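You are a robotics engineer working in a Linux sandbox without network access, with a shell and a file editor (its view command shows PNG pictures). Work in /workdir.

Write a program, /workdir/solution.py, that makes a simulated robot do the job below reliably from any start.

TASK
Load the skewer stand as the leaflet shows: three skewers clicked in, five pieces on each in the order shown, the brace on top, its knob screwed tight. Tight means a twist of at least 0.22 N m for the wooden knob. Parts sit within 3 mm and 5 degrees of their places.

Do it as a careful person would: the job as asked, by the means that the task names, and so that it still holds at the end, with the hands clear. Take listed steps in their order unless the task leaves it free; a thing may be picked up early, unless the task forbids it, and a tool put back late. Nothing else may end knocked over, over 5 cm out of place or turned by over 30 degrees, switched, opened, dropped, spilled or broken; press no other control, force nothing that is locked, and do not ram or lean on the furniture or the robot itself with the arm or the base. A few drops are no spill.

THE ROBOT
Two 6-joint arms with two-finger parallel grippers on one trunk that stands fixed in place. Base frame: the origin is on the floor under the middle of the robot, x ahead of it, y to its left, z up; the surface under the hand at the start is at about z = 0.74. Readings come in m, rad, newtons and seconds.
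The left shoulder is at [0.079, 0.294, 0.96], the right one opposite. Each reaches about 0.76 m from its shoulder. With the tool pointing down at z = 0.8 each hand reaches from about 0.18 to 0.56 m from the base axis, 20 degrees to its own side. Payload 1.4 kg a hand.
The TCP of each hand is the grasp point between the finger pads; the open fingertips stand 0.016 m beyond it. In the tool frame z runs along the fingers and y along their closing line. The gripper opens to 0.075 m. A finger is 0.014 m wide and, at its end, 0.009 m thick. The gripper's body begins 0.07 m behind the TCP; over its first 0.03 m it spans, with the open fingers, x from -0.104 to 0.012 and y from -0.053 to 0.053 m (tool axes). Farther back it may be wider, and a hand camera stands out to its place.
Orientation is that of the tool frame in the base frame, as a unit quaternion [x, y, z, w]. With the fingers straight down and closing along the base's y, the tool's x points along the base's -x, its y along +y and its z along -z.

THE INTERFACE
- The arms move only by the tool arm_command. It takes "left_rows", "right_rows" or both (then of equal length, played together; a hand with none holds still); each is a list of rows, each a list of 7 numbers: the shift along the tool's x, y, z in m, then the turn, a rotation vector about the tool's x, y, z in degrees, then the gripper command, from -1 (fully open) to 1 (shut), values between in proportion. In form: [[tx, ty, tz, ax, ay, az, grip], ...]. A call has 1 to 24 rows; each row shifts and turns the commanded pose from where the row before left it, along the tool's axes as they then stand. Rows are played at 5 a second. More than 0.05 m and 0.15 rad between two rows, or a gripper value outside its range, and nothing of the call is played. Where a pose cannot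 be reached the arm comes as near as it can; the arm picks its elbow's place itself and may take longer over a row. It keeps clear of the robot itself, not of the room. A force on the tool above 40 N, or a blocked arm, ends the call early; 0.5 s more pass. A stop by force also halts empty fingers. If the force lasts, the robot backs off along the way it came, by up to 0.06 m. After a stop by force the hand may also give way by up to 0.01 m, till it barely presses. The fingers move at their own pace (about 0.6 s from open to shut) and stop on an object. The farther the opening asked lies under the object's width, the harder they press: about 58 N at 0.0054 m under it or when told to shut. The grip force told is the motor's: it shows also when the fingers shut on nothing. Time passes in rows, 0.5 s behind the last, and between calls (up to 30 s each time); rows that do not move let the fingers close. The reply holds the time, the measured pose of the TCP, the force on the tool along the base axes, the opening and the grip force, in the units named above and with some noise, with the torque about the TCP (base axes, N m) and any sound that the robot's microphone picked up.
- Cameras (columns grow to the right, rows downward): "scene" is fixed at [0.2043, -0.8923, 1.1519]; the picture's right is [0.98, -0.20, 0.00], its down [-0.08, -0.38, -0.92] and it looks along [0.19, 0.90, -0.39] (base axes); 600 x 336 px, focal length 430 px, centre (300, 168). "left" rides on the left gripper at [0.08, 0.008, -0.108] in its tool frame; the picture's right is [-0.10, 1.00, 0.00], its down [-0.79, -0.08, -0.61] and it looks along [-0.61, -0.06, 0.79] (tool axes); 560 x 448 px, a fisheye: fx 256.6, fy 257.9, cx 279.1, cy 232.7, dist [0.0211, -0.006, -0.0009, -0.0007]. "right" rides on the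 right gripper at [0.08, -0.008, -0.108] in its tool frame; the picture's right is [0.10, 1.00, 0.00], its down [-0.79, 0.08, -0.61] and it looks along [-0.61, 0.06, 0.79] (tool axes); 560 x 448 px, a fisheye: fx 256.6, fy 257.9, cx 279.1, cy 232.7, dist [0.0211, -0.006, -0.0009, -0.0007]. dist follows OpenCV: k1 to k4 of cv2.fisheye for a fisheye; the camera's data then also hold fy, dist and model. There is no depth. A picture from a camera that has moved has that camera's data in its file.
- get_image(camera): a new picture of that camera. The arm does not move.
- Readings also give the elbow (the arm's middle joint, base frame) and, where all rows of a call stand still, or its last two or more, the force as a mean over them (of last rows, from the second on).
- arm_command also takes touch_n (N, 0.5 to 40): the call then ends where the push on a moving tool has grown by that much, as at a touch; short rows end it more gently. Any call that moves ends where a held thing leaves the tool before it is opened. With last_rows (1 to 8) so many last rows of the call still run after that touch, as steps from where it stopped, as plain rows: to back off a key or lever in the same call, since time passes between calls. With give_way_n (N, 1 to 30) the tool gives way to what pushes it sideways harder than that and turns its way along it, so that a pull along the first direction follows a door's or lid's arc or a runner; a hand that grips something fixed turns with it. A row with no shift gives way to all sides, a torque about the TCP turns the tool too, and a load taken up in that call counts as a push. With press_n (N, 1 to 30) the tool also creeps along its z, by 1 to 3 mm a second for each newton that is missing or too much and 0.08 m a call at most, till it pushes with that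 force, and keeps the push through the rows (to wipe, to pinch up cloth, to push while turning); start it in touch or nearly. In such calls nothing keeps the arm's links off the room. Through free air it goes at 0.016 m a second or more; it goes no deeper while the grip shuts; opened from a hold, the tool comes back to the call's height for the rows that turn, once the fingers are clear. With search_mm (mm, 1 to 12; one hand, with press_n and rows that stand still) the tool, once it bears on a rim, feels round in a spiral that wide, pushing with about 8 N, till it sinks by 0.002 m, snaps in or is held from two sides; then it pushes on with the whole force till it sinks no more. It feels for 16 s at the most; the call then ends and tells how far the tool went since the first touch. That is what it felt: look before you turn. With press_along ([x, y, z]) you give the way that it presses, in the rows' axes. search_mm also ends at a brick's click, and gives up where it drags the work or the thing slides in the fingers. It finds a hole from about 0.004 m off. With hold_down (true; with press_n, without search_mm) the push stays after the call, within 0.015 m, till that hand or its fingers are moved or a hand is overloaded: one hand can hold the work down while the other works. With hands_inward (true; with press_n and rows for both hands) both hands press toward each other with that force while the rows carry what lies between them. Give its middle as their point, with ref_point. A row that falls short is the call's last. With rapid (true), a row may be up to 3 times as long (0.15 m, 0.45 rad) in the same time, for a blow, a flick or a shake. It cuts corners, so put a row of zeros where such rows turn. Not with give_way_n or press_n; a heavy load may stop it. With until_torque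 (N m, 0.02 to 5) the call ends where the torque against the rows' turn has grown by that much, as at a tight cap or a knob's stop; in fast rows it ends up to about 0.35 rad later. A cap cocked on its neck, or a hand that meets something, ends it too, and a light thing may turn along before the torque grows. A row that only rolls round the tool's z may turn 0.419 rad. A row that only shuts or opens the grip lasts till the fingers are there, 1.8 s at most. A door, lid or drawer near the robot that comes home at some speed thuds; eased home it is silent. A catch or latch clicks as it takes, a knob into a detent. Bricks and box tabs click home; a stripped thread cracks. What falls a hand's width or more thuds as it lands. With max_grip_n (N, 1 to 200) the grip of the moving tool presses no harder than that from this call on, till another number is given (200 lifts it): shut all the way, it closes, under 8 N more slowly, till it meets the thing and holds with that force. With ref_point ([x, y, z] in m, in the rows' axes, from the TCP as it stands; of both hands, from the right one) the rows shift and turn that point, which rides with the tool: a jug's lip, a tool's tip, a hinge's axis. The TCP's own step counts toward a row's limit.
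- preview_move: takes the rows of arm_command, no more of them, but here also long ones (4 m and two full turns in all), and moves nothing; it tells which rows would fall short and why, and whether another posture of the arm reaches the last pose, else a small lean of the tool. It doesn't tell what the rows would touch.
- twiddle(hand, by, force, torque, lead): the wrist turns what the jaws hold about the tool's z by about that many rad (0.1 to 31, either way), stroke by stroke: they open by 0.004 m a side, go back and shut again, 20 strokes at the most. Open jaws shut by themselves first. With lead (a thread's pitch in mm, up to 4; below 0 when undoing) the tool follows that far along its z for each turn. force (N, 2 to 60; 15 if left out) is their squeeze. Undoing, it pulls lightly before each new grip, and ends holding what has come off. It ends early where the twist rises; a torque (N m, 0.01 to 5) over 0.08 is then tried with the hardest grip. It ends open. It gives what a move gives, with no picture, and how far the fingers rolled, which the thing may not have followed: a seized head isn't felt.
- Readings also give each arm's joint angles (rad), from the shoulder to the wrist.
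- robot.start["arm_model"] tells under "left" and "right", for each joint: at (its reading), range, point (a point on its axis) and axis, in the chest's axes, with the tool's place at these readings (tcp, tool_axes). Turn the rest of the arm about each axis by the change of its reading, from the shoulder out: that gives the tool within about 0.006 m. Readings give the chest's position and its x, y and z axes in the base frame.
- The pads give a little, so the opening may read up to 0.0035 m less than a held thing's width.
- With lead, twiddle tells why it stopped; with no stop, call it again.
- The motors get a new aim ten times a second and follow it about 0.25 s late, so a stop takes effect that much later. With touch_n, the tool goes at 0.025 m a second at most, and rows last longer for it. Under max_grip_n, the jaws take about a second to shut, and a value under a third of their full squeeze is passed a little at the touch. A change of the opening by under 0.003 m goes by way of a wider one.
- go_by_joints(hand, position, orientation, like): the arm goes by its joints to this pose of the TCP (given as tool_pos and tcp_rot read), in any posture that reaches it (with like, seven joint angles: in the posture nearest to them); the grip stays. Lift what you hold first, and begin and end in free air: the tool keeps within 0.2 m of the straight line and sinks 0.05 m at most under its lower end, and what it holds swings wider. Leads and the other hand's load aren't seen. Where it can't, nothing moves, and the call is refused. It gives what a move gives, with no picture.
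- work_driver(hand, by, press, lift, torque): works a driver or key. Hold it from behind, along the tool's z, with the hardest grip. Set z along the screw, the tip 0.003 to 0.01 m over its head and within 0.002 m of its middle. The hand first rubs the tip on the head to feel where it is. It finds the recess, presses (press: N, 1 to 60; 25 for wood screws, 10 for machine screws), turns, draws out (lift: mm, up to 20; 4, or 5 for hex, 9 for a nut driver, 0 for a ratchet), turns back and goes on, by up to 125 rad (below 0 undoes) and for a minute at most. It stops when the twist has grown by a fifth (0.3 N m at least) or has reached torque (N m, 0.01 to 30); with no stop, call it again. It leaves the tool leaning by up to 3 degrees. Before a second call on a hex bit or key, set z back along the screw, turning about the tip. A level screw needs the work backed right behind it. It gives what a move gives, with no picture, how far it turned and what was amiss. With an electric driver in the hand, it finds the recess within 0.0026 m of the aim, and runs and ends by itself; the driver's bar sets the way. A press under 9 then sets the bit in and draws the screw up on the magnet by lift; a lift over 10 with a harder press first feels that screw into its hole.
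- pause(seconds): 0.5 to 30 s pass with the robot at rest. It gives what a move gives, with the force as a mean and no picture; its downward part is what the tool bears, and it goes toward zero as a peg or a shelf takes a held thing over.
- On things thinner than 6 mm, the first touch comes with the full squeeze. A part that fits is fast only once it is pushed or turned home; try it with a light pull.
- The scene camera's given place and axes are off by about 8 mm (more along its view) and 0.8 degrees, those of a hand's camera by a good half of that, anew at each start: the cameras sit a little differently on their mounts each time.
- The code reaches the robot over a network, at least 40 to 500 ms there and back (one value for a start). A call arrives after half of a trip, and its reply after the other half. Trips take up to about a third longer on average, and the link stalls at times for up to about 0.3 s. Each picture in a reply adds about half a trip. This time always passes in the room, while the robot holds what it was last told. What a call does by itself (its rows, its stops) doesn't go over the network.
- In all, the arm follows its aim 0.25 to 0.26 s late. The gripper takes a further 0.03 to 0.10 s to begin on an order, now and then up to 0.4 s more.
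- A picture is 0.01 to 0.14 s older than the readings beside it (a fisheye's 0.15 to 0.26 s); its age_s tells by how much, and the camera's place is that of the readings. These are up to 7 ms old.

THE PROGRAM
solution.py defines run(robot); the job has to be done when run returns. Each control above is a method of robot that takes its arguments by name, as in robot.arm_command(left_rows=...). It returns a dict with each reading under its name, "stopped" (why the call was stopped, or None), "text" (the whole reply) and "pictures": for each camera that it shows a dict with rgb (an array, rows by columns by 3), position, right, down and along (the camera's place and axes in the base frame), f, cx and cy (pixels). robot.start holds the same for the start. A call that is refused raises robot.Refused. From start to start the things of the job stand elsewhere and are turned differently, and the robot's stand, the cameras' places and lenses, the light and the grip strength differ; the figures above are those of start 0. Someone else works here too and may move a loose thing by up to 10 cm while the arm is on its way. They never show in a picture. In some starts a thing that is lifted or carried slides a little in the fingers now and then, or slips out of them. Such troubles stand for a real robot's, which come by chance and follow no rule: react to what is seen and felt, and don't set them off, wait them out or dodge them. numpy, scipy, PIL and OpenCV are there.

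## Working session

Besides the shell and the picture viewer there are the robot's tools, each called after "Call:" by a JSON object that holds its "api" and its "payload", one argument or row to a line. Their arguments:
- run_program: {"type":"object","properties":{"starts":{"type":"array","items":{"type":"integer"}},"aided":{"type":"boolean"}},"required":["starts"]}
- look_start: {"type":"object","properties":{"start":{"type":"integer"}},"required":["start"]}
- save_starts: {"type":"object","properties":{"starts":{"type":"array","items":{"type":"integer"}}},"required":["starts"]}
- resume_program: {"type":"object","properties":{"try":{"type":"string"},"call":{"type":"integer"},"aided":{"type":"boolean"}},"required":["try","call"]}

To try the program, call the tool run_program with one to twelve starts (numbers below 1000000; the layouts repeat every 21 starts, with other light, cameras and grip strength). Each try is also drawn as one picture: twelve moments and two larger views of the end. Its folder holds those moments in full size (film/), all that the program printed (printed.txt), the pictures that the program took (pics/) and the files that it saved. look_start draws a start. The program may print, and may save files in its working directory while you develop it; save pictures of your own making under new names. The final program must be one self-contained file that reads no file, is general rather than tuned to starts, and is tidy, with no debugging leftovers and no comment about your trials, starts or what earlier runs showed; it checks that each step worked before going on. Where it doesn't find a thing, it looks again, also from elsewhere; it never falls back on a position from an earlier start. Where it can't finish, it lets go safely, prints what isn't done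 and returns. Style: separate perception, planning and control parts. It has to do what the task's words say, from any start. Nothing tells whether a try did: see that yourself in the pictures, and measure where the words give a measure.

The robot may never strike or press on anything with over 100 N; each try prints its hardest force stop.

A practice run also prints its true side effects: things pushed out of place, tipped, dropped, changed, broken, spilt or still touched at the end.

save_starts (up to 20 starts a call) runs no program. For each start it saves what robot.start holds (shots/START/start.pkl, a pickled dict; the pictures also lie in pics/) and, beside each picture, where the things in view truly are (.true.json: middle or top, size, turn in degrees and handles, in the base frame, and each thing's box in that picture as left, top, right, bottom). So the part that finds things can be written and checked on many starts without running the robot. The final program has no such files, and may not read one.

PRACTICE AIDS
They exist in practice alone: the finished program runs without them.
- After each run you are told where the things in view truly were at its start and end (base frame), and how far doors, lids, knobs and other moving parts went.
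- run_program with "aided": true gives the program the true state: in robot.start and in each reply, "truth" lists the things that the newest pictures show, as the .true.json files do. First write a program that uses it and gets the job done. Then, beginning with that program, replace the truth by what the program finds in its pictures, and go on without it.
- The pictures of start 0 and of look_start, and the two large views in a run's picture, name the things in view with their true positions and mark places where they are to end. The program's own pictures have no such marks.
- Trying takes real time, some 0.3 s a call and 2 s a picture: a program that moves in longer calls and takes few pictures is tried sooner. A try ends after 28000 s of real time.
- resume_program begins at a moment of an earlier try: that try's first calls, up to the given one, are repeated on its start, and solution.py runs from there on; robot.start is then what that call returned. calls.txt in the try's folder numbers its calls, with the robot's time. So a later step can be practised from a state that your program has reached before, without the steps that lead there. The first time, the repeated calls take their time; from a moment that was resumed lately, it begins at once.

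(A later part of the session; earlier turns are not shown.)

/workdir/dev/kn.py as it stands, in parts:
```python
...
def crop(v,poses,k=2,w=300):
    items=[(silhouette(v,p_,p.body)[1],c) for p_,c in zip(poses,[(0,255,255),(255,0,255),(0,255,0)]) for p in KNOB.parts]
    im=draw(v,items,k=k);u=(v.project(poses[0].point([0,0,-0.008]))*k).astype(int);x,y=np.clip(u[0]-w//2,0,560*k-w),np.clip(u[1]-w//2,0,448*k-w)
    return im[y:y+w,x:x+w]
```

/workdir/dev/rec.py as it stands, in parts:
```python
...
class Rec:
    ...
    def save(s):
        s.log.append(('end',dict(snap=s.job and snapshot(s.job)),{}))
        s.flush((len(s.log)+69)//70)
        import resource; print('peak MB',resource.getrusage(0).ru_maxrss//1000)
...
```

Call:
{"api": "run_program", "payload": {
  "starts": [1024,1025,1026,1027,1028,1029,1030,1031,1032,1033,1034,1035]
}}

```text
start 1024: the program ran to its end; ended at 1148 s after 670 calls; force stops 0; side effects: none; picture: runs/056_start1024/film.png
truly, at the start (base frame, m): skewer stand middle [0.413, -0.118, 0.831], turned -91.0 degrees; three-armed brace middle [0.339, -0.378, 0.773], turned -99.0 degrees; red onion piece middle [0.503, 0.165, 0.759], turned 98.0 degrees; red onion piece middle [0.474, 0.036, 0.757], turned 46.0 degrees; red onion piece middle [0.503, 0.226, 0.759], turned 153.0 degrees; pork cube middle [0.367, 0.267, 0.759], turned -64.0 degrees; pork cube middle [0.546, 0.053, 0.763], turned -123.0 degrees; pork cube middle [0.553, -0.014, 0.753], turned 2.0 degrees; pickle chunk middle [0.276, 0.273, 0.749], turned -110.0 degrees; pickle chunk middle [0.641, 0.255, 0.749], turned 62.0 degrees; pickle chunk middle [0.505, 0.293, 0.749], turned 66.0 degrees; smoked sausage chunk middle [0.431,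 0.201, 0.761], turned -35.0 degrees; smoked sausage chunk middle [0.347, 0.188, 0.761], turned -68.0 degrees; smoked sausage chunk middle [0.447, 0.315, 0.751], turned -78.0 degrees; pineapple chunk middle [0.631, 0.173, 0.75], turned 102.0 degrees; pineapple chunk middle [0.244, 0.188, 0.75], turned -153.0 degrees
truly, at the end (base frame, m): skewer stand middle [0.413, -0.118, 0.831], turned -91.0 degrees; three-armed brace middle [0.397, -0.119, 0.902], turned -92.0 degrees; red onion piece middle [0.348, -0.117, 0.779], turned 118.0 degrees; red onion piece middle [0.443, -0.174, 0.78], turned 100.0 degrees; red onion piece middle [0.446, -0.063, 0.779], turned 126.0 degrees; pork cube middle [0.446, -0.065, 0.802], turned -119.0 degrees; pork cube middle [0.348, -0.116, 0.802], turned -123.0 degrees; pork cube middle [0.443, -0.176, 0.803], turned 35.0 degrees; pickle chunk middle [0.444, -0.175, 0.826], turned -154.0 degrees; pickle chunk middle [0.447, -0.064, 0.825], turned 35.0 degrees; pickle chunk middle [0.349, -0.116, 0.825], turned -8.0 degrees; smoked sausage chunk middle [0.349, -0.116, 0.846], turned -99.0 degrees; smoked sausage chunk middle [0.443, -0.175, 0.847], turned -95.0 degrees; smoked sausage chunk middle [0.447, -0.065, 0.846], turned -130.0 degrees; pineapple chunk middle [0.444, -0.176, 0.868], turned 26.0 degrees; pineapple chunk middle [0.348, -0.117, 0.867], turned -124.0 degrees
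Setback with the onion: it lies otherwise than it seemed
Setback with the pineapple: the stand doesn't show as it should
The stand is loaded and its knob is tight.

start 1025: the program ran to its end; ended at 1020 s after 618 calls; force stops 0; side effects: none; picture: runs/056_start1025/film.png
truly, at the start (base frame, m): skewer stand middle [0.465, -0.07, 0.831], turned -90.0 degrees; three-armed brace middle [0.407, -0.389, 0.773], turned -69.0 degrees; red onion piece middle [0.416, 0.135, 0.759], turned -91.0 degrees; red onion piece middle [0.59, 0.293, 0.759], turned 21.0 degrees; red onion piece middle [0.297, 0.252, 0.749], turned 103.0 degrees; pork cube middle [0.671, 0.216, 0.753], turned 31.0 degrees; pork cube middle [0.663, 0.328, 0.753], turned 31.0 degrees; pork cube middle [0.302, 0.029, 0.753], turned 35.0 degrees; pickle chunk middle [0.443, 0.348, 0.749], turned -25.0 degrees; pickle chunk middle [0.626, -0.075, 0.749], turned 113.0 degrees; pickle chunk middle [0.55, 0.194, 0.759], turned 154.0 degrees; smoked sausage chunk middle [0.526, 0.348, 0.751], turned -16.0 degrees; smoked sausage chunk middle [0.365, 0.292, 0.761], turned -7.0 degrees; smoked sausage chunk middle [0.578, 0.079, 0.756], turned -174.0 degrees; pineapple chunk middle [0.338, 0.342, 0.75], turned -106.0 degrees; pineapple chunk middle [0.617, -0.008, 0.75], turned -136.0 degrees
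truly, at the end (base frame, m): skewer stand middle [0.465, -0.07, 0.831], turned -90.0 degrees; three-armed brace middle [0.473, -0.083, 0.902], turned 29.0 degrees; red onion piece middle [0.498, -0.126, 0.779], turned -106.0 degrees; red onion piece middle [0.496, -0.014, 0.779], turned -15.0 degrees; red onion piece middle [0.4, -0.07, 0.779], turned -43.0 degrees; pork cube middle [0.496, -0.014, 0.802], turned -31.0 degrees; pork cube middle [0.402, -0.07, 0.802], turned -45.0 degrees; pork cube middle [0.497, -0.125, 0.802], turned -91.0 degrees; pickle chunk middle [0.497, -0.015, 0.825], turned -68.0 degrees; pickle chunk middle [0.496, -0.126, 0.825], turned 85.0 degrees; pickle chunk middle [0.402, -0.07, 0.825], turned 159.0 degrees; smoked sausage chunk middle [0.498, -0.015, 0.846], turned -60.0 degrees; smoked sausage chunk middle [0.497, -0.124, 0.846], turned -39.0 degrees; smoked sausage chunk middle [0.401, -0.07, 0.846], turned -150.0 degrees; pineapple chunk middle [0.401, -0.069, 0.867], turned 133.0 degrees; pineapple chunk middle [0.497, -0.126, 0.867], turned -136.0 degrees
The stand is loaded and its knob is tight.

start 1026: the program ran to its end; ended at 932 s after 527 calls; force stops 0; side effects: none; picture: runs/056_start1026/film.png
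truly, at the start (base frame, m): skewer stand middle [0.465, -0.07, 0.831], turned -90.0 degrees; three-armed brace middle [0.533, -0.494, 0.75], turned 18.0 degrees; red onion piece middle [0.452, 0.256, 0.759], turned 149.0 degrees; red onion piece middle [0.692, 0.272, 0.749], turned -98.0 degrees; red onion piece middle [0.559, 0.139, 0.759], turned 137.0 degrees; pork cube middle [0.449, 0.341, 0.753], turned 96.0 degrees; pork cube middle [0.65, 0.35, 0.753], turned -107.0 degrees; pork cube middle [0.549, 0.258, 0.763], turned -29.0 degrees; pickle chunk middle [0.577, 0.349, 0.749], turned 123.0 degrees; pickle chunk middle [0.626, 0.047, 0.749], turned -126.0 degrees; pickle chunk middle [0.324, 0.282, 0.759], turned -41.0 degrees; smoked sausage chunk middle [0.499, 0.32, 0.756], turned 88.0 degrees; smoked sausage chunk middle [0.293, 0.18, 0.751], turned 126.0 degrees; smoked sausage chunk middle [0.633, 0.232, 0.761], turned 85.0 degrees; pineapple chunk middle [0.301, 0.101, 0.75], turned -173.0 degrees; pineapple chunk middle [0.491, 0.103, 0.76], turned 116.0 degrees
truly, at the end (base frame, m): skewer stand middle [0.465, -0.07, 0.831], turned -90.0 degrees; three-armed brace middle [0.473, -0.084, 0.902], turned 31.0 degrees; red onion piece middle [0.401, -0.069, 0.779], turned 142.0 degrees; red onion piece middle [0.497, -0.014, 0.779], turned -113.0 degrees; red onion piece middle [0.497, -0.124, 0.779], turned 131.0 degrees; pork cube middle [0.498, -0.014, 0.802], turned 45.0 degrees; pork cube middle [0.497, -0.124, 0.802], turned -135.0 degrees; pork cube middle [0.402, -0.07, 0.802], turned -17.0 degrees; pickle chunk middle [0.401, -0.07, 0.825], turned 99.0 degrees; pickle chunk middle [0.498, -0.014, 0.825], turned -90.0 degrees; pickle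 chunk middle [0.498, -0.125, 0.825], turned -75.0 degrees; smoked sausage chunk middle [0.402, -0.069, 0.846], turned -6.0 degrees; smoked sausage chunk middle [0.497, -0.126, 0.846], turned 118.0 degrees; smoked sausage chunk middle [0.498, -0.015, 0.846], turned 65.0 degrees; pineapple chunk middle [0.401, -0.07, 0.867], turned -179.0 degrees; pineapple chunk middle [0.497, -0.126, 0.867], turned 107.0 degrees
The stand is loaded and its knob is tight.

start 1027: the program ran to its end; ended at 1078 s after 663 calls; force stops 0; side effects: none; picture: runs/056_start1027/film.png
truly, at the start (base frame, m): skewer stand middle [0.465, -0.07, 0.831], turned -90.0 degrees; three-armed brace middle [0.402, -0.352, 0.773], turned -92.0 degrees; red onion piece middle [0.416, 0.135, 0.759], turned -91.0 degrees; red onion piece middle [0.31, 0.353, 0.749], turned 73.0 degrees; red onion piece middle [0.367, 0.237, 0.759], turned 171.0 degrees; pork cube middle [0.674, 0.334, 0.753], turned 58.0 degrees; pork cube middle [0.654, 0.203, 0.759], turned 117.0 degrees; pork cube middle [0.536, 0.367, 0.753], turned 20.0 degrees; pickle chunk middle [0.512, 0.073, 0.749], turned -71.0 degrees; pickle chunk middle [0.292, -0.013, 0.749], turned 178.0 degrees; pickle chunk middle [0.368, 0.319, 0.755], turned -92.0 degrees; smoked sausage chunk middle [0.436, 0.244, 0.761], turned 80.0 degrees; smoked sausage chunk middle [0.603, 0.347, 0.751], turned 13.0 degrees; smoked sausage chunk middle [0.539, 0.255, 0.761], turned -170.0 degrees; pineapple chunk middle [0.294, 0.056, 0.75], turned -71.0 degrees; pineapple chunk middle [0.354, 0.135, 0.76], turned -101.0 degrees
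truly, at the end (base frame, m): skewer stand middle [0.465, -0.07, 0.831], turned -90.0 degrees; three-armed brace middle [0.448, -0.071, 0.902], turned -90.0 degrees; red onion piece middle [0.498, -0.126, 0.779], turned -108.0 degrees; red onion piece middle [0.401, -0.069, 0.779], turned 0.0 degrees; red onion piece middle [0.496, -0.014, 0.779], turned 157.0 degrees; pork cube middle [0.497, -0.125, 0.802], turned 43.0 degrees; pork cube middle [0.496, -0.014, 0.802], turned 59.0 degrees; pork cube middle [0.401, -0.069, 0.802], turned -18.0 degrees; pickle chunk middle [0.4, -0.07, 0.825], turned -55.0 degrees; pickle chunk middle [0.496, -0.126, 0.825], turned 147.0 degrees; pickle chunk middle [0.495, -0.014, 0.825], turned 173.0 degrees; smoked sausage chunk middle [0.497, -0.125, 0.846], turned 34.0 degrees; smoked sausage chunk middle [0.402, -0.071, 0.846], turned -38.0 degrees; smoked sausage chunk middle [0.498, -0.015, 0.846], turned 172.0 degrees; pineapple chunk middle [0.399, -0.07, 0.867], turned -165.0 degrees; pineapple chunk middle [0.496, -0.125, 0.867], turned -152.0 degrees
Setback with the skewer: it sits askew in the jaws
Setback with the sausage: it isn't where it was
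Setback with the sausage: it isn't to be seen
The stand is loaded and its knob is tight.

start 1028: the program ran to its end; ended at 1149 s after 554 calls; force stops 0; side effects: none; picture: runs/056_start1028/film.png
truly, at the start (base frame, m): skewer stand middle [0.365, -0.12, 0.831], turned -90.0 degrees; three-armed brace middle [0.28, -0.424, 0.773], turned -88.0 degrees; red onion piece middle [0.345, 0.237, 0.759], turned -117.0 degrees; red onion piece middle [0.209, 0.224, 0.755], turned 100.0 degrees; red onion piece middle [0.469, 0.281, 0.749], turned 68.0 degrees; pork cube middle [0.526, -0.018, 0.753], turned 40.0 degrees; pork cube middle [0.542, 0.285, 0.753], turned 70.0 degrees; pork cube middle [0.398, 0.031, 0.759], turned 126.0 degrees; pickle chunk middle [0.268, 0.235, 0.759], turned 85.0 degrees; pickle chunk middle [0.421, 0.138, 0.759], turned 13.0 degrees; pickle chunk middle [0.192, 0.006, 0.749], turned -6.0 degrees; smoked sausage chunk middle [0.402, 0.285, 0.751], turned -92.0 degrees; smoked sausage chunk middle [0.477, 0.116, 0.761], turned 30.0 degrees; smoked sausage chunk middle [0.472, 0.018, 0.756], turned 1.0 degrees; pineapple chunk middle [0.265, 0.307, 0.75], turned 55.0 degrees; pineapple chunk middle [0.254, 0.085, 0.76], turned -101.0 degrees
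truly, at the end (base frame, m): skewer stand middle [0.365, -0.12, 0.831], turned -90.0 degrees; three-armed brace middle [0.373, -0.134, 0.902], turned 30.0 degrees; red onion piece middle [0.398, -0.175, 0.779], turned -91.0 degrees; red onion piece middle [0.398, -0.064, 0.779], turned 150.0 degrees; red onion piece middle [0.302, -0.119, 0.779], turned 116.0 degrees; pork cube middle [0.398, -0.065, 0.802], turned 0.0 degrees; pork cube middle [0.301, -0.12, 0.802], turned -19.0 degrees; pork cube middle [0.397, -0.176, 0.802], turned 0.0 degrees; pickle chunk middle [0.398, -0.065, 0.825], turned 135.0 degrees; pickle chunk middle [0.301, -0.119, 0.825], turned -53.0 degrees; pickle chunk middle [0.396, -0.175, 0.825], turned -98.0 degrees; smoked sausage chunk middle [0.302, -0.119, 0.846], turned -108.0 degrees; smoked sausage chunk middle [0.397, -0.175, 0.846], turned 11.0 degrees; smoked sausage chunk middle [0.398, -0.064, 0.846], turned -143.0 degrees; pineapple chunk middle [0.301, -0.12, 0.867], turned 150.0 degrees; pineapple chunk middle [0.396, -0.175, 0.867], turned -166.0 degrees
Setback with the pineapple: out of reach
Setback with the pineapple: out of reach
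The stand is loaded and its knob is tight.

start 1029: the program ran to its end; ended at 1075 s after 604 calls; force stops 0; side effects: none; picture: runs/056_start1029/film.png
truly, at the start (base frame, m): skewer stand middle [0.365, -0.12, 0.831], turned -90.0 degrees; three-armed brace middle [0.282, -0.38, 0.773], turned -94.0 degrees; red onion piece middle [0.273, 0.31, 0.749], turned -139.0 degrees; red onion piece middle [0.554, 0.164, 0.754], turned 95.0 degrees; red onion piece middle [0.523, -0.075, 0.749], turned 141.0 degrees; pork cube middle [0.387, 0.277, 0.753], turned -17.0 degrees; pork cube middle [0.504, 0.086, 0.763], turned -90.0 degrees; pork cube middle [0.433, 0.21, 0.763], turned -72.0 degrees; pickle chunk middle [0.332, 0.233, 0.759], turned 105.0 degrees; pickle chunk middle [0.421, 0.028, 0.749], turned 18.0 degrees; pickle chunk middle [0.501, 0.169, 0.759], turned -7.0 degrees; smoked sausage chunk middle [0.532, 0.03, 0.756], turned -173.0 degrees; smoked sausage chunk middle [0.436, 0.083, 0.761], turned 81.0 degrees; smoked sausage chunk middle [0.444, 0.149, 0.761], turned -100.0 degrees; pineapple chunk middle [0.213, 0.287, 0.75], turned 79.0 degrees; pineapple chunk middle [0.469, 0.277, 0.75], turned -141.0 degrees
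truly, at the end (base frame, m): skewer stand middle [0.365, -0.12, 0.831], turned -90.0 degrees; three-armed brace middle [0.348, -0.121, 0.902], turned -90.0 degrees; red onion piece middle [0.3, -0.119, 0.779], turned 133.0 degrees; red onion piece middle [0.397, -0.064, 0.779], turned 24.0 degrees; red onion piece middle [0.396, -0.175, 0.779], turned 38.0 degrees; pork cube middle [0.397, -0.064, 0.802], turned -123.0 degrees; pork cube middle [0.397, -0.174, 0.802], turned -60.0 degrees; pork cube middle [0.3, -0.119, 0.802], turned -106.0 degrees; pickle chunk middle [0.396, -0.176, 0.825], turned -5.0 degrees; pickle chunk middle [0.396, -0.065, 0.825], turned 56.0 degrees; pickle chunk middle [0.3, -0.119, 0.825], turned -73.0 degrees; smoked sausage chunk middle [0.397, -0.177, 0.846], turned 156.0 degrees; smoked sausage chunk middle [0.397, -0.065, 0.846], turned 76.0 degrees; smoked sausage chunk middle [0.301, -0.12, 0.846], turned -154.0 degrees; pineapple chunk middle [0.3, -0.119, 0.867], turned -90.0 degrees; pineapple chunk middle [0.396, -0.175, 0.867], turned -151.0 degrees
Setback with the skewer: it slipped out of the jaws
Setback with the pickle: it isn't where it was
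Setback with the pickle: it lies otherwise than it seemed
The stand is loaded and its knob is tight.

start 1030: the program ran to its end; ended at 1133 s after 674 calls; force stops 0; side effects: none; picture: runs/056_start1030/film.png
truly, at the start (base frame, m): skewer stand middle [0.365, -0.12, 0.831], turned -90.0 degrees; three-armed brace middle [0.299, -0.398, 0.773], turned -84.0 degrees; red onion piece middle [0.234, 0.275, 0.749], turned 62.0 degrees; red onion piece middle [0.512, 0.293, 0.749], turned -119.0 degrees; red onion piece middle [0.389, 0.206, 0.759], turned -107.0 degrees; pork cube middle [0.369, 0.309, 0.753], turned -2.0 degrees; pork cube middle [0.51, -0.207, 0.753], turned -30.0 degrees; pork cube middle [0.456, 0.091, 0.763], turned 1.0 degrees; pickle chunk middle [0.316, 0.23, 0.759], turned -60.0 degrees; pickle chunk middle [0.399, 0.059, 0.759], turned -120.0 degrees; pickle chunk middle [0.319, 0.298, 0.749], turned 90.0 degrees; smoked sausage chunk middle [0.525, 0.083, 0.761], turned -82.0 degrees; smoked sausage chunk middle [0.509, 0.019, 0.751], turned -68.0 degrees; smoked sausage chunk middle [0.507, 0.211, 0.761], turned -64.0 degrees; pineapple chunk middle [0.418, 0.15, 0.76], turned -2.0 degrees; pineapple chunk middle [0.197, -0.065, 0.75], turned -64.0 degrees
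truly, at the end (base frame, m): skewer stand middle [0.365, -0.12, 0.831], turned -90.0 degrees; three-armed brace middle [0.348, -0.119, 0.902], turned -90.0 degrees; red onion piece middle [0.396, -0.065, 0.779], turned 66.0 degrees; red onion piece middle [0.301, -0.119, 0.779], turned -177.0 degrees; red onion piece middle [0.397, -0.176, 0.779], turned -154.0 degrees; pork cube middle [0.302, -0.12, 0.802], turned -15.0 degrees; pork cube middle [0.396, -0.175, 0.802], turned -119.0 degrees; pork cube middle [0.396, -0.065, 0.802], turned -34.0 degrees; pickle chunk middle [0.397, -0.064, 0.825], turned -70.0 degrees; pickle chunk middle [0.396, -0.175, 0.825], turned -180.0 degrees; pickle chunk middle [0.301, -0.119, 0.825], turned -28.0 degrees; smoked sausage chunk middle [0.398, -0.064, 0.846], turned -107.0 degrees; smoked sausage chunk middle [0.397, -0.176, 0.846], turned -106.0 degrees; smoked sausage chunk middle [0.3, -0.119, 0.846], turned -133.0 degrees; pineapple chunk middle [0.3, -0.119, 0.867], turned -60.0 degrees; pineapple chunk middle [0.396, -0.175, 0.867], turned 180.0 degrees
Setback with the onion: it lies otherwise than it seemed
Setback with the pork: it doesn't go on
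The stand is loaded and its knob is tight.

start 1031: the program ran to its end; ended at 1088 s after 617 calls; force stops 0; side effects: none; picture: runs/056_start1031/film.png
truly, at the start (base frame, m): skewer stand middle [0.465, -0.07, 0.831], turned -90.0 degrees; three-armed brace middle [0.414, -0.33, 0.773], turned -90.0 degrees; red onion piece middle [0.539, 0.168, 0.759], turned 172.0 degrees; red onion piece middle [0.675, 0.209, 0.749], turned -91.0 degrees; red onion piece middle [0.354, 0.199, 0.759], turned -78.0 degrees; pork cube middle [0.496, 0.32, 0.759], turned -80.0 degrees; pork cube middle [0.629, -0.029, 0.753], turned -73.0 degrees; pork cube middle [0.302, 0.321, 0.753], turned -137.0 degrees; pickle chunk middle [0.514, 0.365, 0.749], turned -169.0 degrees; pickle chunk middle [0.627, 0.084, 0.755], turned 114.0 degrees; pickle chunk middle [0.444, 0.234, 0.759], turned 174.0 degrees; smoked sausage chunk middle [0.563, 0.075, 0.751], turned 170.0 degrees; smoked sausage chunk middle [0.653, 0.347, 0.751], turned -121.0 degrees; smoked sausage chunk middle [0.515, 0.222, 0.761], turned -173.0 degrees; pineapple chunk middle [0.296, 0.266, 0.75], turned -153.0 degrees; pineapple chunk middle [0.325, 0.029, 0.75], turned -27.0 degrees
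truly, at the end (base frame, m): skewer stand middle [0.465, -0.07, 0.831], turned -90.0 degrees; three-armed brace middle [0.448, -0.071, 0.902], turned -90.0 degrees; red onion piece middle [0.401, -0.071, 0.779], turned 178.0 degrees; red onion piece middle [0.497, -0.015, 0.779], turned -154.0 degrees; red onion piece middle [0.498, -0.126, 0.779], turned -52.0 degrees; pork cube middle [0.497, -0.013, 0.802], turned 149.0 degrees; pork cube middle [0.498, -0.126, 0.802], turned -106.0 degrees; pork cube middle [0.402, -0.071, 0.802], turned -122.0 degrees; pickle chunk middle [0.402, -0.069, 0.825], turned 152.0 degrees; pickle chunk middle [0.497, -0.014, 0.825], turned 116.0 degrees; pickle chunk middle [0.498, -0.125, 0.825], turned 144.0 degrees; smoked sausage chunk middle [0.497, -0.126, 0.846], turned -160.0 degrees; smoked sausage chunk middle [0.497, -0.015, 0.846], turned -153.0 degrees; smoked sausage chunk middle [0.402, -0.07, 0.846], turned 165.0 degrees; pineapple chunk middle [0.498, -0.015, 0.867], turned -120.0 degrees; pineapple chunk middle [0.496, -0.125, 0.867], turned -75.0 degrees
Setback with the skewer: it sits askew in the jaws
Setback with the pork: it lies otherwise than it seemed
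The stand is loaded and its knob is tight.

start 1032: the program ran to its end; ended at 1067 s after 531 calls; force stops 0; side effects: none; picture: runs/056_start1032/film.png
truly, at the start (base frame, m): skewer stand middle [0.367, -0.116, 0.831], turned -92.0 degrees; three-armed brace middle [0.3, -0.397, 0.773], turned -86.0 degrees; red onion piece middle [0.444, 0.145, 0.759], turned 35.0 degrees; red onion piece middle [0.474, 0.288, 0.749], turned -108.0 degrees; red onion piece middle [0.391, 0.287, 0.749], turned -77.0 degrees; pork cube middle [0.267, 0.205, 0.763], turned -73.0 degrees; pork cube middle [0.511, -0.198, 0.753], turned 149.0 degrees; pork cube middle [0.382, 0.084, 0.763], turned -87.0 degrees; pickle chunk middle [0.555, 0.218, 0.754], turned 98.0 degrees; pickle chunk middle [0.541, 0.293, 0.749], turned 163.0 degrees; pickle chunk middle [0.41, 0.034, 0.755], turned 8.0 degrees; smoked sausage chunk middle [0.192, 0.158, 0.751], turned 0.0 degrees; smoked sausage chunk middle [0.331, 0.246, 0.761], turned 95.0 degrees; smoked sausage chunk middle [0.528, -0.092, 0.751], turned 50.0 degrees; pineapple chunk middle [0.383, 0.205, 0.76], turned -10.0 degrees; pineapple chunk middle [0.48, 0.211, 0.76], turned 45.0 degrees
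truly, at the end (base frame, m): skewer stand middle [0.366, -0.116, 0.831], turned -92.0 degrees; three-armed brace middle [0.35, -0.115, 0.902], turned -91.0 degrees; red onion piece middle [0.397, -0.171, 0.779], turned 71.0 degrees; red onion piece middle [0.302, -0.114, 0.779], turned -76.0 degrees; red onion piece middle [0.399, -0.061, 0.779], turned -113.0 degrees; pork cube middle [0.302, -0.113, 0.802], turned -14.0 degrees; pork cube middle [0.396, -0.173, 0.802], turned 73.0 degrees; pork cube middle [0.399, -0.062, 0.802], turned -44.0 degrees; pickle chunk middle [0.401, -0.061, 0.825], turned 71.0 degrees; pickle chunk middle [0.302, -0.113, 0.825], turned 109.0 degrees; pickle chunk middle [0.396, -0.171, 0.825], turned 139.0 degrees; smoked sausage chunk middle [0.399, -0.061, 0.846], turned 77.0 degrees; smoked sausage chunk middle [0.302, -0.113, 0.846], turned 48.0 degrees; smoked sausage chunk middle [0.396, -0.172, 0.846], turned 22.0 degrees; pineapple chunk middle [0.399, -0.06, 0.867], turned -47.0 degrees; pineapple chunk middle [0.302, -0.113, 0.867], turned 31.0 degrees
Setback with the onion: it isn't where it was
The stand is loaded and its knob is tight.

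start 1033: the program ran to its end; ended at 957 s after 557 calls; force stops 0; side effects: none; picture: runs/056_start1033/film.png
truly, at the start (base frame, m): skewer stand middle [0.456, -0.114, 0.831], turned -91.0 degrees; three-armed brace middle [0.389, -0.391, 0.773], turned -94.0 degrees; red onion piece middle [0.522, 0.084, 0.759], turned -129.0 degrees; red onion piece middle [0.67, 0.163, 0.749], turned -50.0 degrees; red onion piece middle [0.354, 0.149, 0.759], turned -78.0 degrees; pork cube middle [0.427, 0.19, 0.763], turned 21.0 degrees; pork cube middle [0.626, 0.057, 0.763], turned 149.0 degrees; pork cube middle [0.618, -0.035, 0.753], turned -10.0 degrees; pickle chunk middle [0.609, 0.297, 0.749], turned 51.0 degrees; pickle chunk middle [0.297, -0.028, 0.749], turned 134.0 degrees; pickle chunk middle [0.411, 0.31, 0.749], turned -41.0 degrees; smoked sausage chunk middle [0.48, 0.203, 0.761], turned 110.0 degrees; smoked sausage chunk middle [0.292, 0.146, 0.751], turned -83.0 degrees; smoked sausage chunk middle [0.342, 0.286, 0.751], turned -18.0 degrees; pineapple chunk middle [0.47, 0.281, 0.75], turned 31.0 degrees; pineapple chunk middle [0.325, 0.2, 0.76], turned -5.0 degrees
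truly, at the end (base frame, m): skewer stand middle [0.456, -0.114, 0.831], turned -91.0 degrees; three-armed brace middle [0.439, -0.114, 0.902], turned -91.0 degrees; red onion piece middle [0.486, -0.169, 0.779], turned -140.0 degrees; red onion piece middle [0.49, -0.059, 0.779], turned -111.0 degrees; red onion piece middle [0.392, -0.113, 0.779], turned -154.0 degrees; pork cube middle [0.392, -0.111, 0.802], turned -31.0 degrees; pork cube middle [0.49, -0.058, 0.802], turned 146.0 degrees; pork cube middle [0.487, -0.169, 0.802], turned 29.0 degrees; pickle chunk middle [0.391, -0.112, 0.825], turned -30.0 degrees; pickle chunk middle [0.486, -0.169, 0.825], turned 133.0 degrees; pickle chunk middle [0.489, -0.059, 0.825], turned -92.0 degrees; smoked sausage chunk middle [0.489, -0.06, 0.846], turned 95.0 degrees; smoked sausage chunk middle [0.487, -0.171, 0.846], turned -107.0 degrees; smoked sausage chunk middle [0.393, -0.112, 0.846], turned -26.0 degrees; pineapple chunk middle [0.49, -0.06, 0.867], turned 43.0 degrees; pineapple chunk middle [0.486, -0.171, 0.867], turned -74.0 degrees
The stand is loaded and its knob is tight.

start 1034: the program ran to its end; ended at 1184 s after 554 calls; force stops 0; side effects: none; picture: runs/056_start1034/film.png
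truly, at the start (base frame, m): skewer stand middle [0.351, -0.114, 0.831], turned -91.0 degrees; three-armed brace middle [0.312, -0.355, 0.773], turned -103.0 degrees; red onion piece middle [0.316, 0.085, 0.759], turned -91.0 degrees; red onion piece middle [0.377, 0.191, 0.759], turned -176.0 degrees; red onion piece middle [0.322, 0.214, 0.759], turned 71.0 degrees; pork cube middle [0.433, 0.302, 0.753], turned 133.0 degrees; pork cube middle [0.593, 0.157, 0.753], turned -154.0 degrees; pork cube middle [0.345, 0.287, 0.753], turned -137.0 degrees; pickle chunk middle [0.606, 0.221, 0.749], turned -155.0 degrees; pickle chunk middle [0.518, -0.061, 0.749], turned -20.0 degrees; pickle chunk middle [0.284, 0.299, 0.749], turned 160.0 degrees; smoked sausage chunk middle [0.568, 0.279, 0.751], turned 171.0 degrees; smoked sausage chunk middle [0.231, 0.272, 0.756], turned -92.0 degrees; smoked sausage chunk middle [0.527, 0.031, 0.757], turned -143.0 degrees; pineapple chunk middle [0.459, 0.221, 0.76], turned -133.0 degrees; pineapple chunk middle [0.197, 0.2, 0.75], turned -43.0 degrees
truly, at the end (base frame, m): skewer stand middle [0.35, -0.114, 0.831], turned -91.0 degrees; three-armed brace middle [0.335, -0.113, 0.902], turned -90.0 degrees; red onion piece middle [0.381, -0.169, 0.779], turned -159.0 degrees; red onion piece middle [0.383, -0.059, 0.779], turned 100.0 degrees; red onion piece middle [0.286, -0.113, 0.779], turned 98.0 degrees; pork cube middle [0.287, -0.114, 0.802], turned 75.0 degrees; pork cube middle [0.384, -0.06, 0.802], turned 90.0 degrees; pork cube middle [0.383, -0.17, 0.802], turned -151.0 degrees; pickle chunk middle [0.384, -0.059, 0.825], turned 177.0 degrees; pickle chunk middle [0.382, -0.17, 0.825], turned -7.0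 degrees; pickle chunk middle [0.286, -0.112, 0.825], turned 15.0 degrees; smoked sausage chunk middle [0.286, -0.112, 0.846], turned 101.0 degrees; smoked sausage chunk middle [0.382, -0.059, 0.846], turned -66.0 degrees; smoked sausage chunk middle [0.381, -0.171, 0.846], turned -165.0 degrees; pineapple chunk middle [0.287, -0.112, 0.867], turned -151.0 degrees; pineapple chunk middle [0.381, -0.17, 0.867], turned -107.0 degrees
Setback with the sausage: it lies otherwise than it seemed
Setback with the pineapple: it lies otherwise than it seemed
The stand is loaded and its knob is tight.

start 1035: the program ran to its end; ended at 1010 s after 574 calls; force stops 0; side effects: none; picture: runs/056_start1035/film.png
truly, at the start (base frame, m): skewer stand middle [0.415, -0.12, 0.831], turned -90.0 degrees; three-armed brace middle [0.333, -0.378, 0.773], turned -92.0 degrees; red onion piece middle [0.366, 0.085, 0.759], turned -91.0 degrees; red onion piece middle [0.656, 0.132, 0.749], turned -78.0 degrees; red onion piece middle [0.31, 0.294, 0.749], turned 93.0 degrees; pork cube middle [0.379, 0.247, 0.763], turned -65.0 degrees; pork cube middle [0.578, 0.071, 0.763], turned 146.0 degrees; pork cube middle [0.639, 0.203, 0.753], turned 40.0 degrees; pickle chunk middle [0.479, 0.119, 0.759], turned -18.0 degrees; pickle chunk middle [0.574, -0.014, 0.749], turned 22.0 degrees; pickle chunk middle [0.548, 0.218, 0.759], turned -2.0 degrees; smoked sausage chunk middle [0.467, 0.272, 0.751], turned 139.0 degrees; smoked sausage chunk middle [0.455, 0.021, 0.751], turned 71.0 degrees; smoked sausage chunk middle [0.508, 0.029, 0.751], turned -68.0 degrees; pineapple chunk middle [0.541, 0.292, 0.75], turned -72.0 degrees; pineapple chunk middle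 [0.58, 0.165, 0.76], turned 27.0 degrees
truly, at the end (base frame, m): skewer stand middle [0.415, -0.12, 0.831], turned -90.0 degrees; three-armed brace middle [0.399, -0.12, 0.902], turned -89.0 degrees; red onion piece middle [0.447, -0.176, 0.779], turned -167.0 degrees; red onion piece middle [0.446, -0.065, 0.779], turned -146.0 degrees; red onion piece middle [0.351, -0.12, 0.779], turned 20.0 degrees; pork cube middle [0.446, -0.064, 0.802], turned -121.0 degrees; pork cube middle [0.446, -0.176, 0.802], turned -62.0 degrees; pork cube middle [0.352, -0.12, 0.802], turned 43.0 degrees; pickle chunk middle [0.447, -0.175, 0.825], turned -35.0 degrees; pickle chunk middle [0.448, -0.065, 0.825], turned 19.0 degrees; pickle chunk middle [0.351, -0.119, 0.825], turned -71.0 degrees; smoked sausage chunk middle [0.351, -0.119, 0.846], turned 171.0 degrees; smoked sausage chunk middle [0.446, -0.066, 0.846], turned 66.0 degrees; smoked sausage chunk middle [0.447, -0.177, 0.846], turned -123.0 degrees; pineapple chunk middle [0.351, -0.119, 0.867], turned -63.0 degrees; pineapple chunk middle [0.448, -0.065, 0.867], turned -45.0 degrees
Setback with the pork: it slipped out of the jaws
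Setback with the pork: it lies otherwise than it seemed
Setback with the sausage: it lies otherwise than it seemed
The stand is loaded and its knob is tight.
```

```bash
cd /workdir/runs; ls 056_start1024 056_start1024/film; python3 -c "
from PIL import Image
print(Image.open('056_start1024/film.png').size)
import glob
for f in sorted(glob.glob('056_start1024/film/*')): print(f, Image.open(f).size if f.endswith('png') else '')
"; tail -5 056_start1024/calls.txt | cut -c1-200
```

```text
056_start1024:
calls.txt
film
film.png
pics
printed.txt
solution.py

056_start1024/film:
00_0s.png
01_49s.png
02_87s.png
03_127s.png
04_179s.png
05_259s.png
06_400s.png
07_561s.png
08_735s.png
09_863s.png
10_1010s.png
11_1148s.png
(1280, 1000)
056_start1024/film/00_0s.png (640, 400)
056_start1024/film/01_49s.png (640, 400)
056_start1024/film/02_87s.png (640, 400)
056_start1024/film/03_127s.png (640, 400)
056_start1024/film/04_179s.png (640, 400)
056_start1024/film/05_259s.png (640, 400)
056_start1024/film/06_400s.png (640, 400)
056_start1024/film/07_561s.png (640, 400)
056_start1024/film/08_735s.png (640, 400)
056_start1024/film/09_863s.png (640, 400)
056_start1024/film/10_1010s.png (640, 400)
056_start1024/film/11_1148s.png (640, 400)
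666 1139.0 s arm_command
667 1140.0 s arm_command
668 1141.1 s arm_command
669 1142.6 s arm_command
670 1147.7 s arm_command
```

View /workdir/runs/056_start1024/film.png

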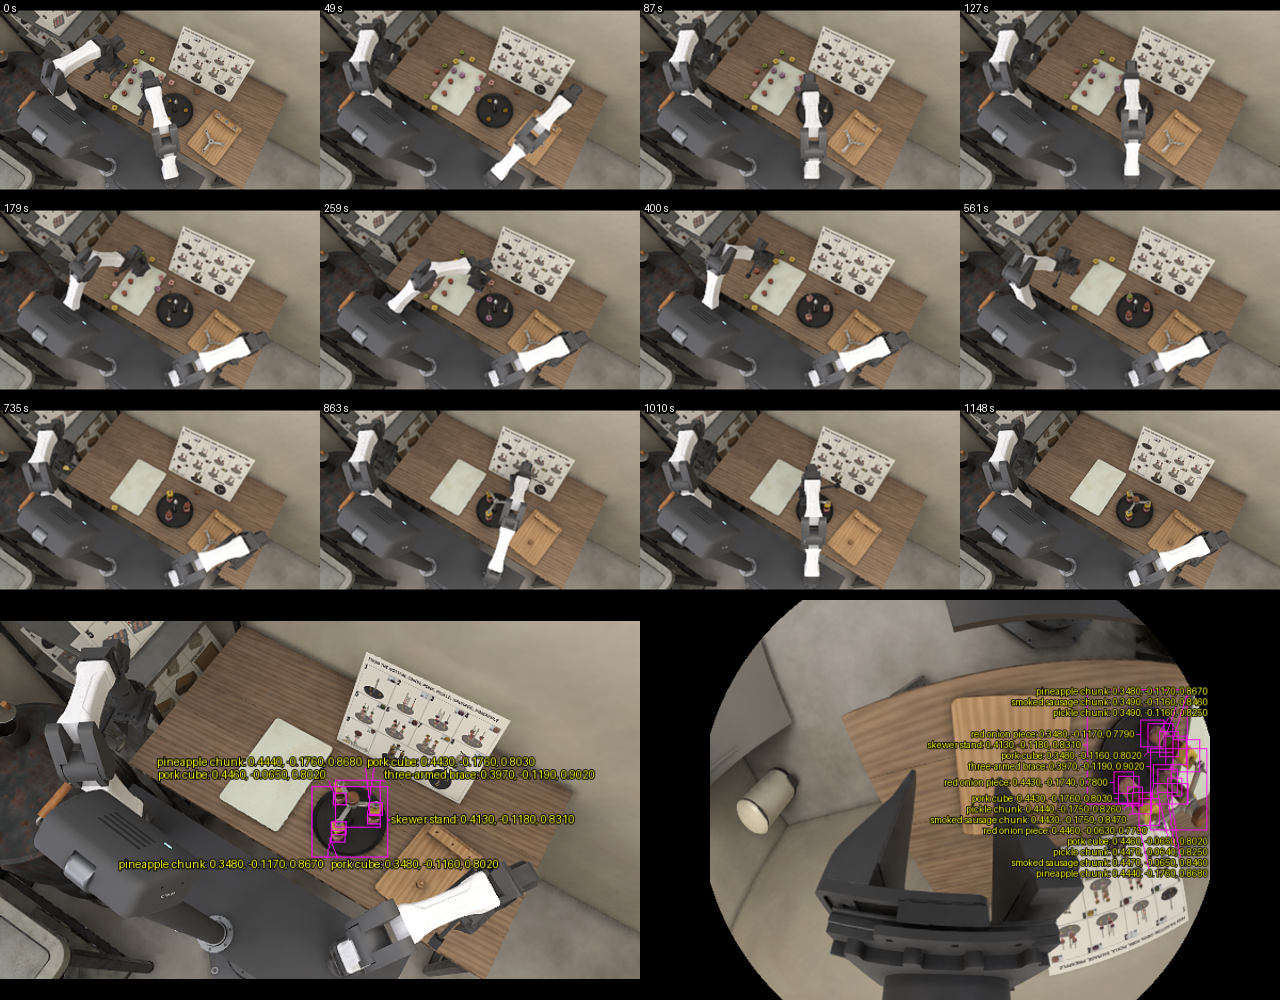

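```bash
cd /workdir/runs; cat > ../dev/ends.py <<'E'
import sys,glob,numpy as np
from PIL import Image,ImageDraw
run=sys.argv[1]; ds=sorted(glob.glob(f'/workdir/runs/{run}_start*'))
W=Image.new('RGB',(1600,3*500))
for i,d in enumerate(ds):
    a=Image.open(sorted(glob.glob(d+'/film/11_*'))[0]).convert('RGB').crop((170,70,570,320))
    b=Image.open(sorted(glob.glob(d+'/pics/*_[lr]*.png'))[-1]).convert('RGB').crop((80,40,480,290))
    x,y=400*(i%4),500*(i//4); W.paste(a,(x,y)); W.paste(b,(x,y+250)); ImageDraw.Draw(W).text((x+3,y+3),d[-4:],fill=(255,255,0))
W.save('/workdir/v/a.png')
E
python3 ../dev/ends.py 056
```

```text
(no output)
```

View /workdir/v/a.png

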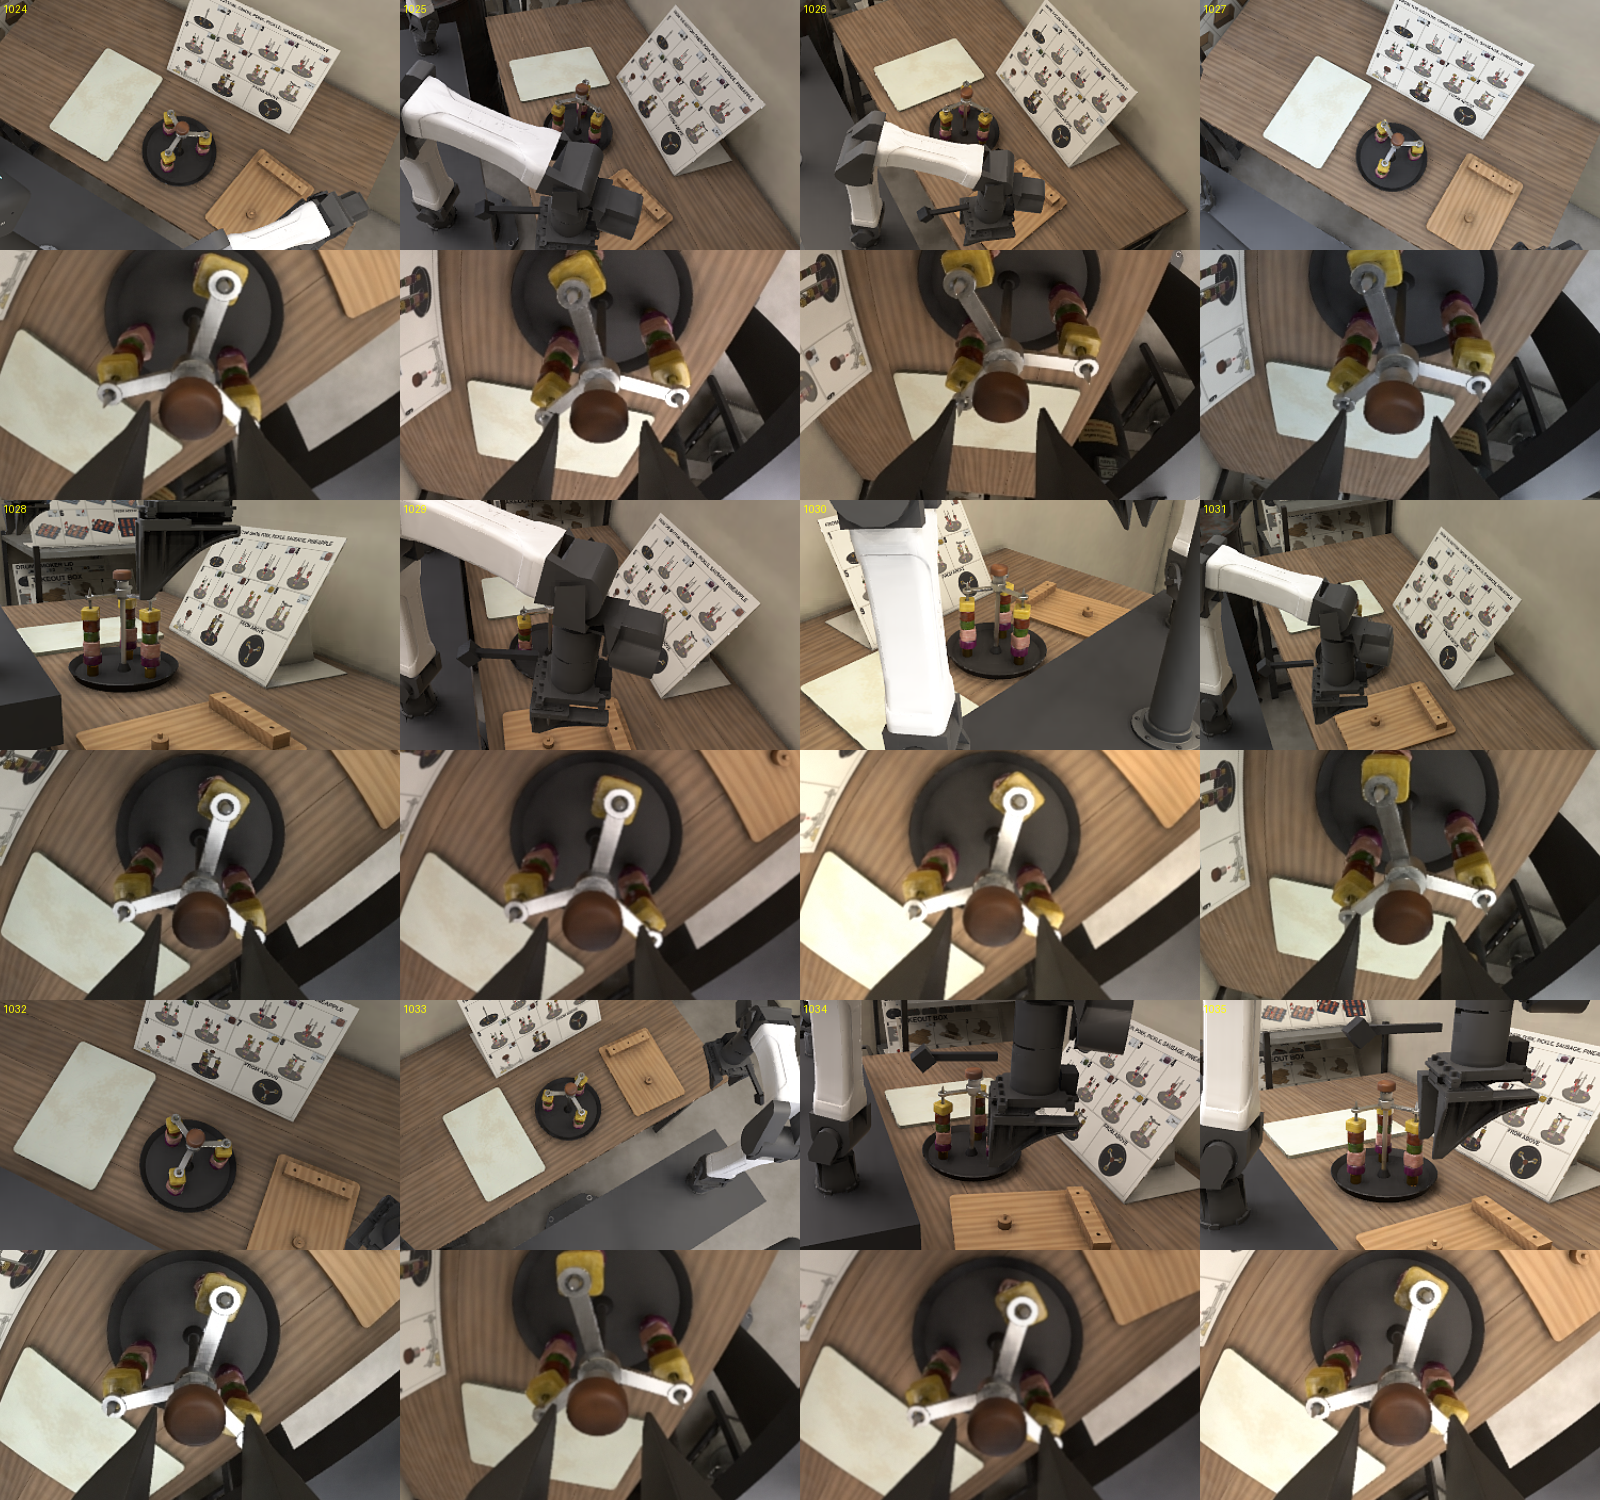

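```bash
cd /workdir/runs; ls 056_start1024/pics | grep png | tr '\n' ' '; echo; cat ../dev/mont.py; grep -n "SOCKETS =\|COLLAR_TOP\b.*=\|SOCKET_TOP.*=\|SKEWER_LENGTH.*=" ../dev/m4_things.py | head; grep -n "def brassiness" -A14 ../dev/m4_things.py
```

```text
000_left.png 000_right.png 000_scene.png 002_left.png 004_right.png 007_right.png 009_right.png 011_right.png 014_right.png 016_right.png 019_left.png 021_left.png 023_left.png 026_left.png 028_left.png 032_right.png 037_right.png 042_right.png 045_right.png 055_right.png 058_right.png 061_right.png 068_right.png 070_right.png 083_right.png 086_right.png 089_right.png 094_right.png 096_right.png 107_right.png 111_right.png 116_right.png 120_right.png 127_right.png 133_right.png 142_right.png 146_left.png 150_left.png 156_left.png 159_left.png 166_left.png 169_left.png 173_left.png 178_left.png 181_left.png 193_left.png 198_right.png 203_left.png 207_left.png 213_left.png 216_left.png 221_left.png 224_left.png 228_left.png 232_left.png 234_left.png 241_left.png 244_left.png 247_left.png 251_left.png 253_left.png 262_left.png 268_right.png 271_right.png 277_right.png 279_right.png 285_right.png 288_left.png 293_left.png 297_left.png 300_left.png 308_left.png 310_left.png 313_left.png 317_left.png 319_left.png 326_left.png 330_right.png 333_right.png 338_right.png 340_right.png 348_right.png 350_right.png 354_right.png 358_right.png 360_right.png 366_right.png 370_left.png 375_left.png 379_left.png 381_left.png 387_left.png 390_left.png 396_left.png 400_left.png 403_left.png 409_left.png 412_left.png 416_left.png 421_left.png 425_left.png 431_left.png 434_left.png 439_left.png 446_left.png 449_left.png 451_left.png 463_left.png 465_left.png 472_left.png 474_left.png 482_left.png 485_left.png 487_left.png 489_left.png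 491_left.png 493_left.png 495_left.png 498_right.png 500_right.png 502_right.png 504_right.png 506_right.png 508_right.png 512_left.png 518_right.png 524_right.png 530_right.png 533_right.png 539_right.png 542_left.png 545_left.png 549_left.png 551_left.png 555_left.png 560_left.png 564_right.png 568_right.png 574_right.png 582_right.png 590_right.png 592_right.png 596_right.png 602_right.png 606_right.png 613_right.png 616_right.png 
import sys,glob
from PIL import Image, ImageDraw
d=sys.argv[1]; cols=int(sys.argv[2]); names=sys.argv[3:]
fs=[glob.glob(f'/workdir/runs/{d}/pics/{int(n):03d}_*.png')[0] for n in names]
W=min(560,1680//cols); H=W*448//560
M=Image.new('RGB',(W*cols,H*(-(-len(fs)//cols))))
for i,f in enumerate(fs):
    t=Image.open(f).convert('RGB').resize((W,H)); ImageDraw.Draw(t).text((4,4),f.split('/')[-1],fill=(255,255,0))
    M.paste(t,((i%cols)*W,(i//cols)*H))
M.save('/workdir/v/a.png')
8:SOCKETS = 64 * MM * heading(np.array([180, 60, -60]) * DEG)
9:SOCKET_TOP = 26.5 * MM
10:COLLAR_TOP = 30.5 * MM
11:SKEWER_LENGTH = 147 * MM
317:def brassiness(views, pose):
318-    """How much brass shows where the collar of a skewer at pose would hide its socket."""
319-    return share_of(views, "brass", pose.points(0.6 * SKEWER.parts[0].body)).mean()
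320-
321-
322-def find_standing(views, places):
323-    """The skewers whose collars show at any of the places."""
324-    fits = [fit_pose(views, SKEWER.parts[:1], place, (0.003, 1e-5, 1e-5, 1e-5), (4, 2)) for place in places]
325-    return [Thing(SKEWER, fit.pose) for fit in fits if fit.agreement > 0.15 and brassiness(views, fit.pose) < 0.12]
326-
327-
328-def steel_lines(views, table):
329-    """(share, middle, direction) of lines as long as a skewer: each streak in a view, at the heights that suit the others."""
330-    heights, lines = TABLE + np.r_[3:42:3, 42:170:8] * MM, []
331-    pairs = np.array([pair for pair in itertools.product(heights, heights) if min(pair) < TABLE + 0.06])
```

Call:
{"api": "save_starts", "payload": {
  "starts": [1024]
}}

```text
shots/1024: start.pkl, pics/000_scene.true.json, pics/000_right.true.json, pics/000_left.true.json
```

```bash
cd /workdir/dev; python3 mont.py 056_start1024 4 451 463 465 472 474 482 500 502 504 506 606 616
```

```text
(no output)
```

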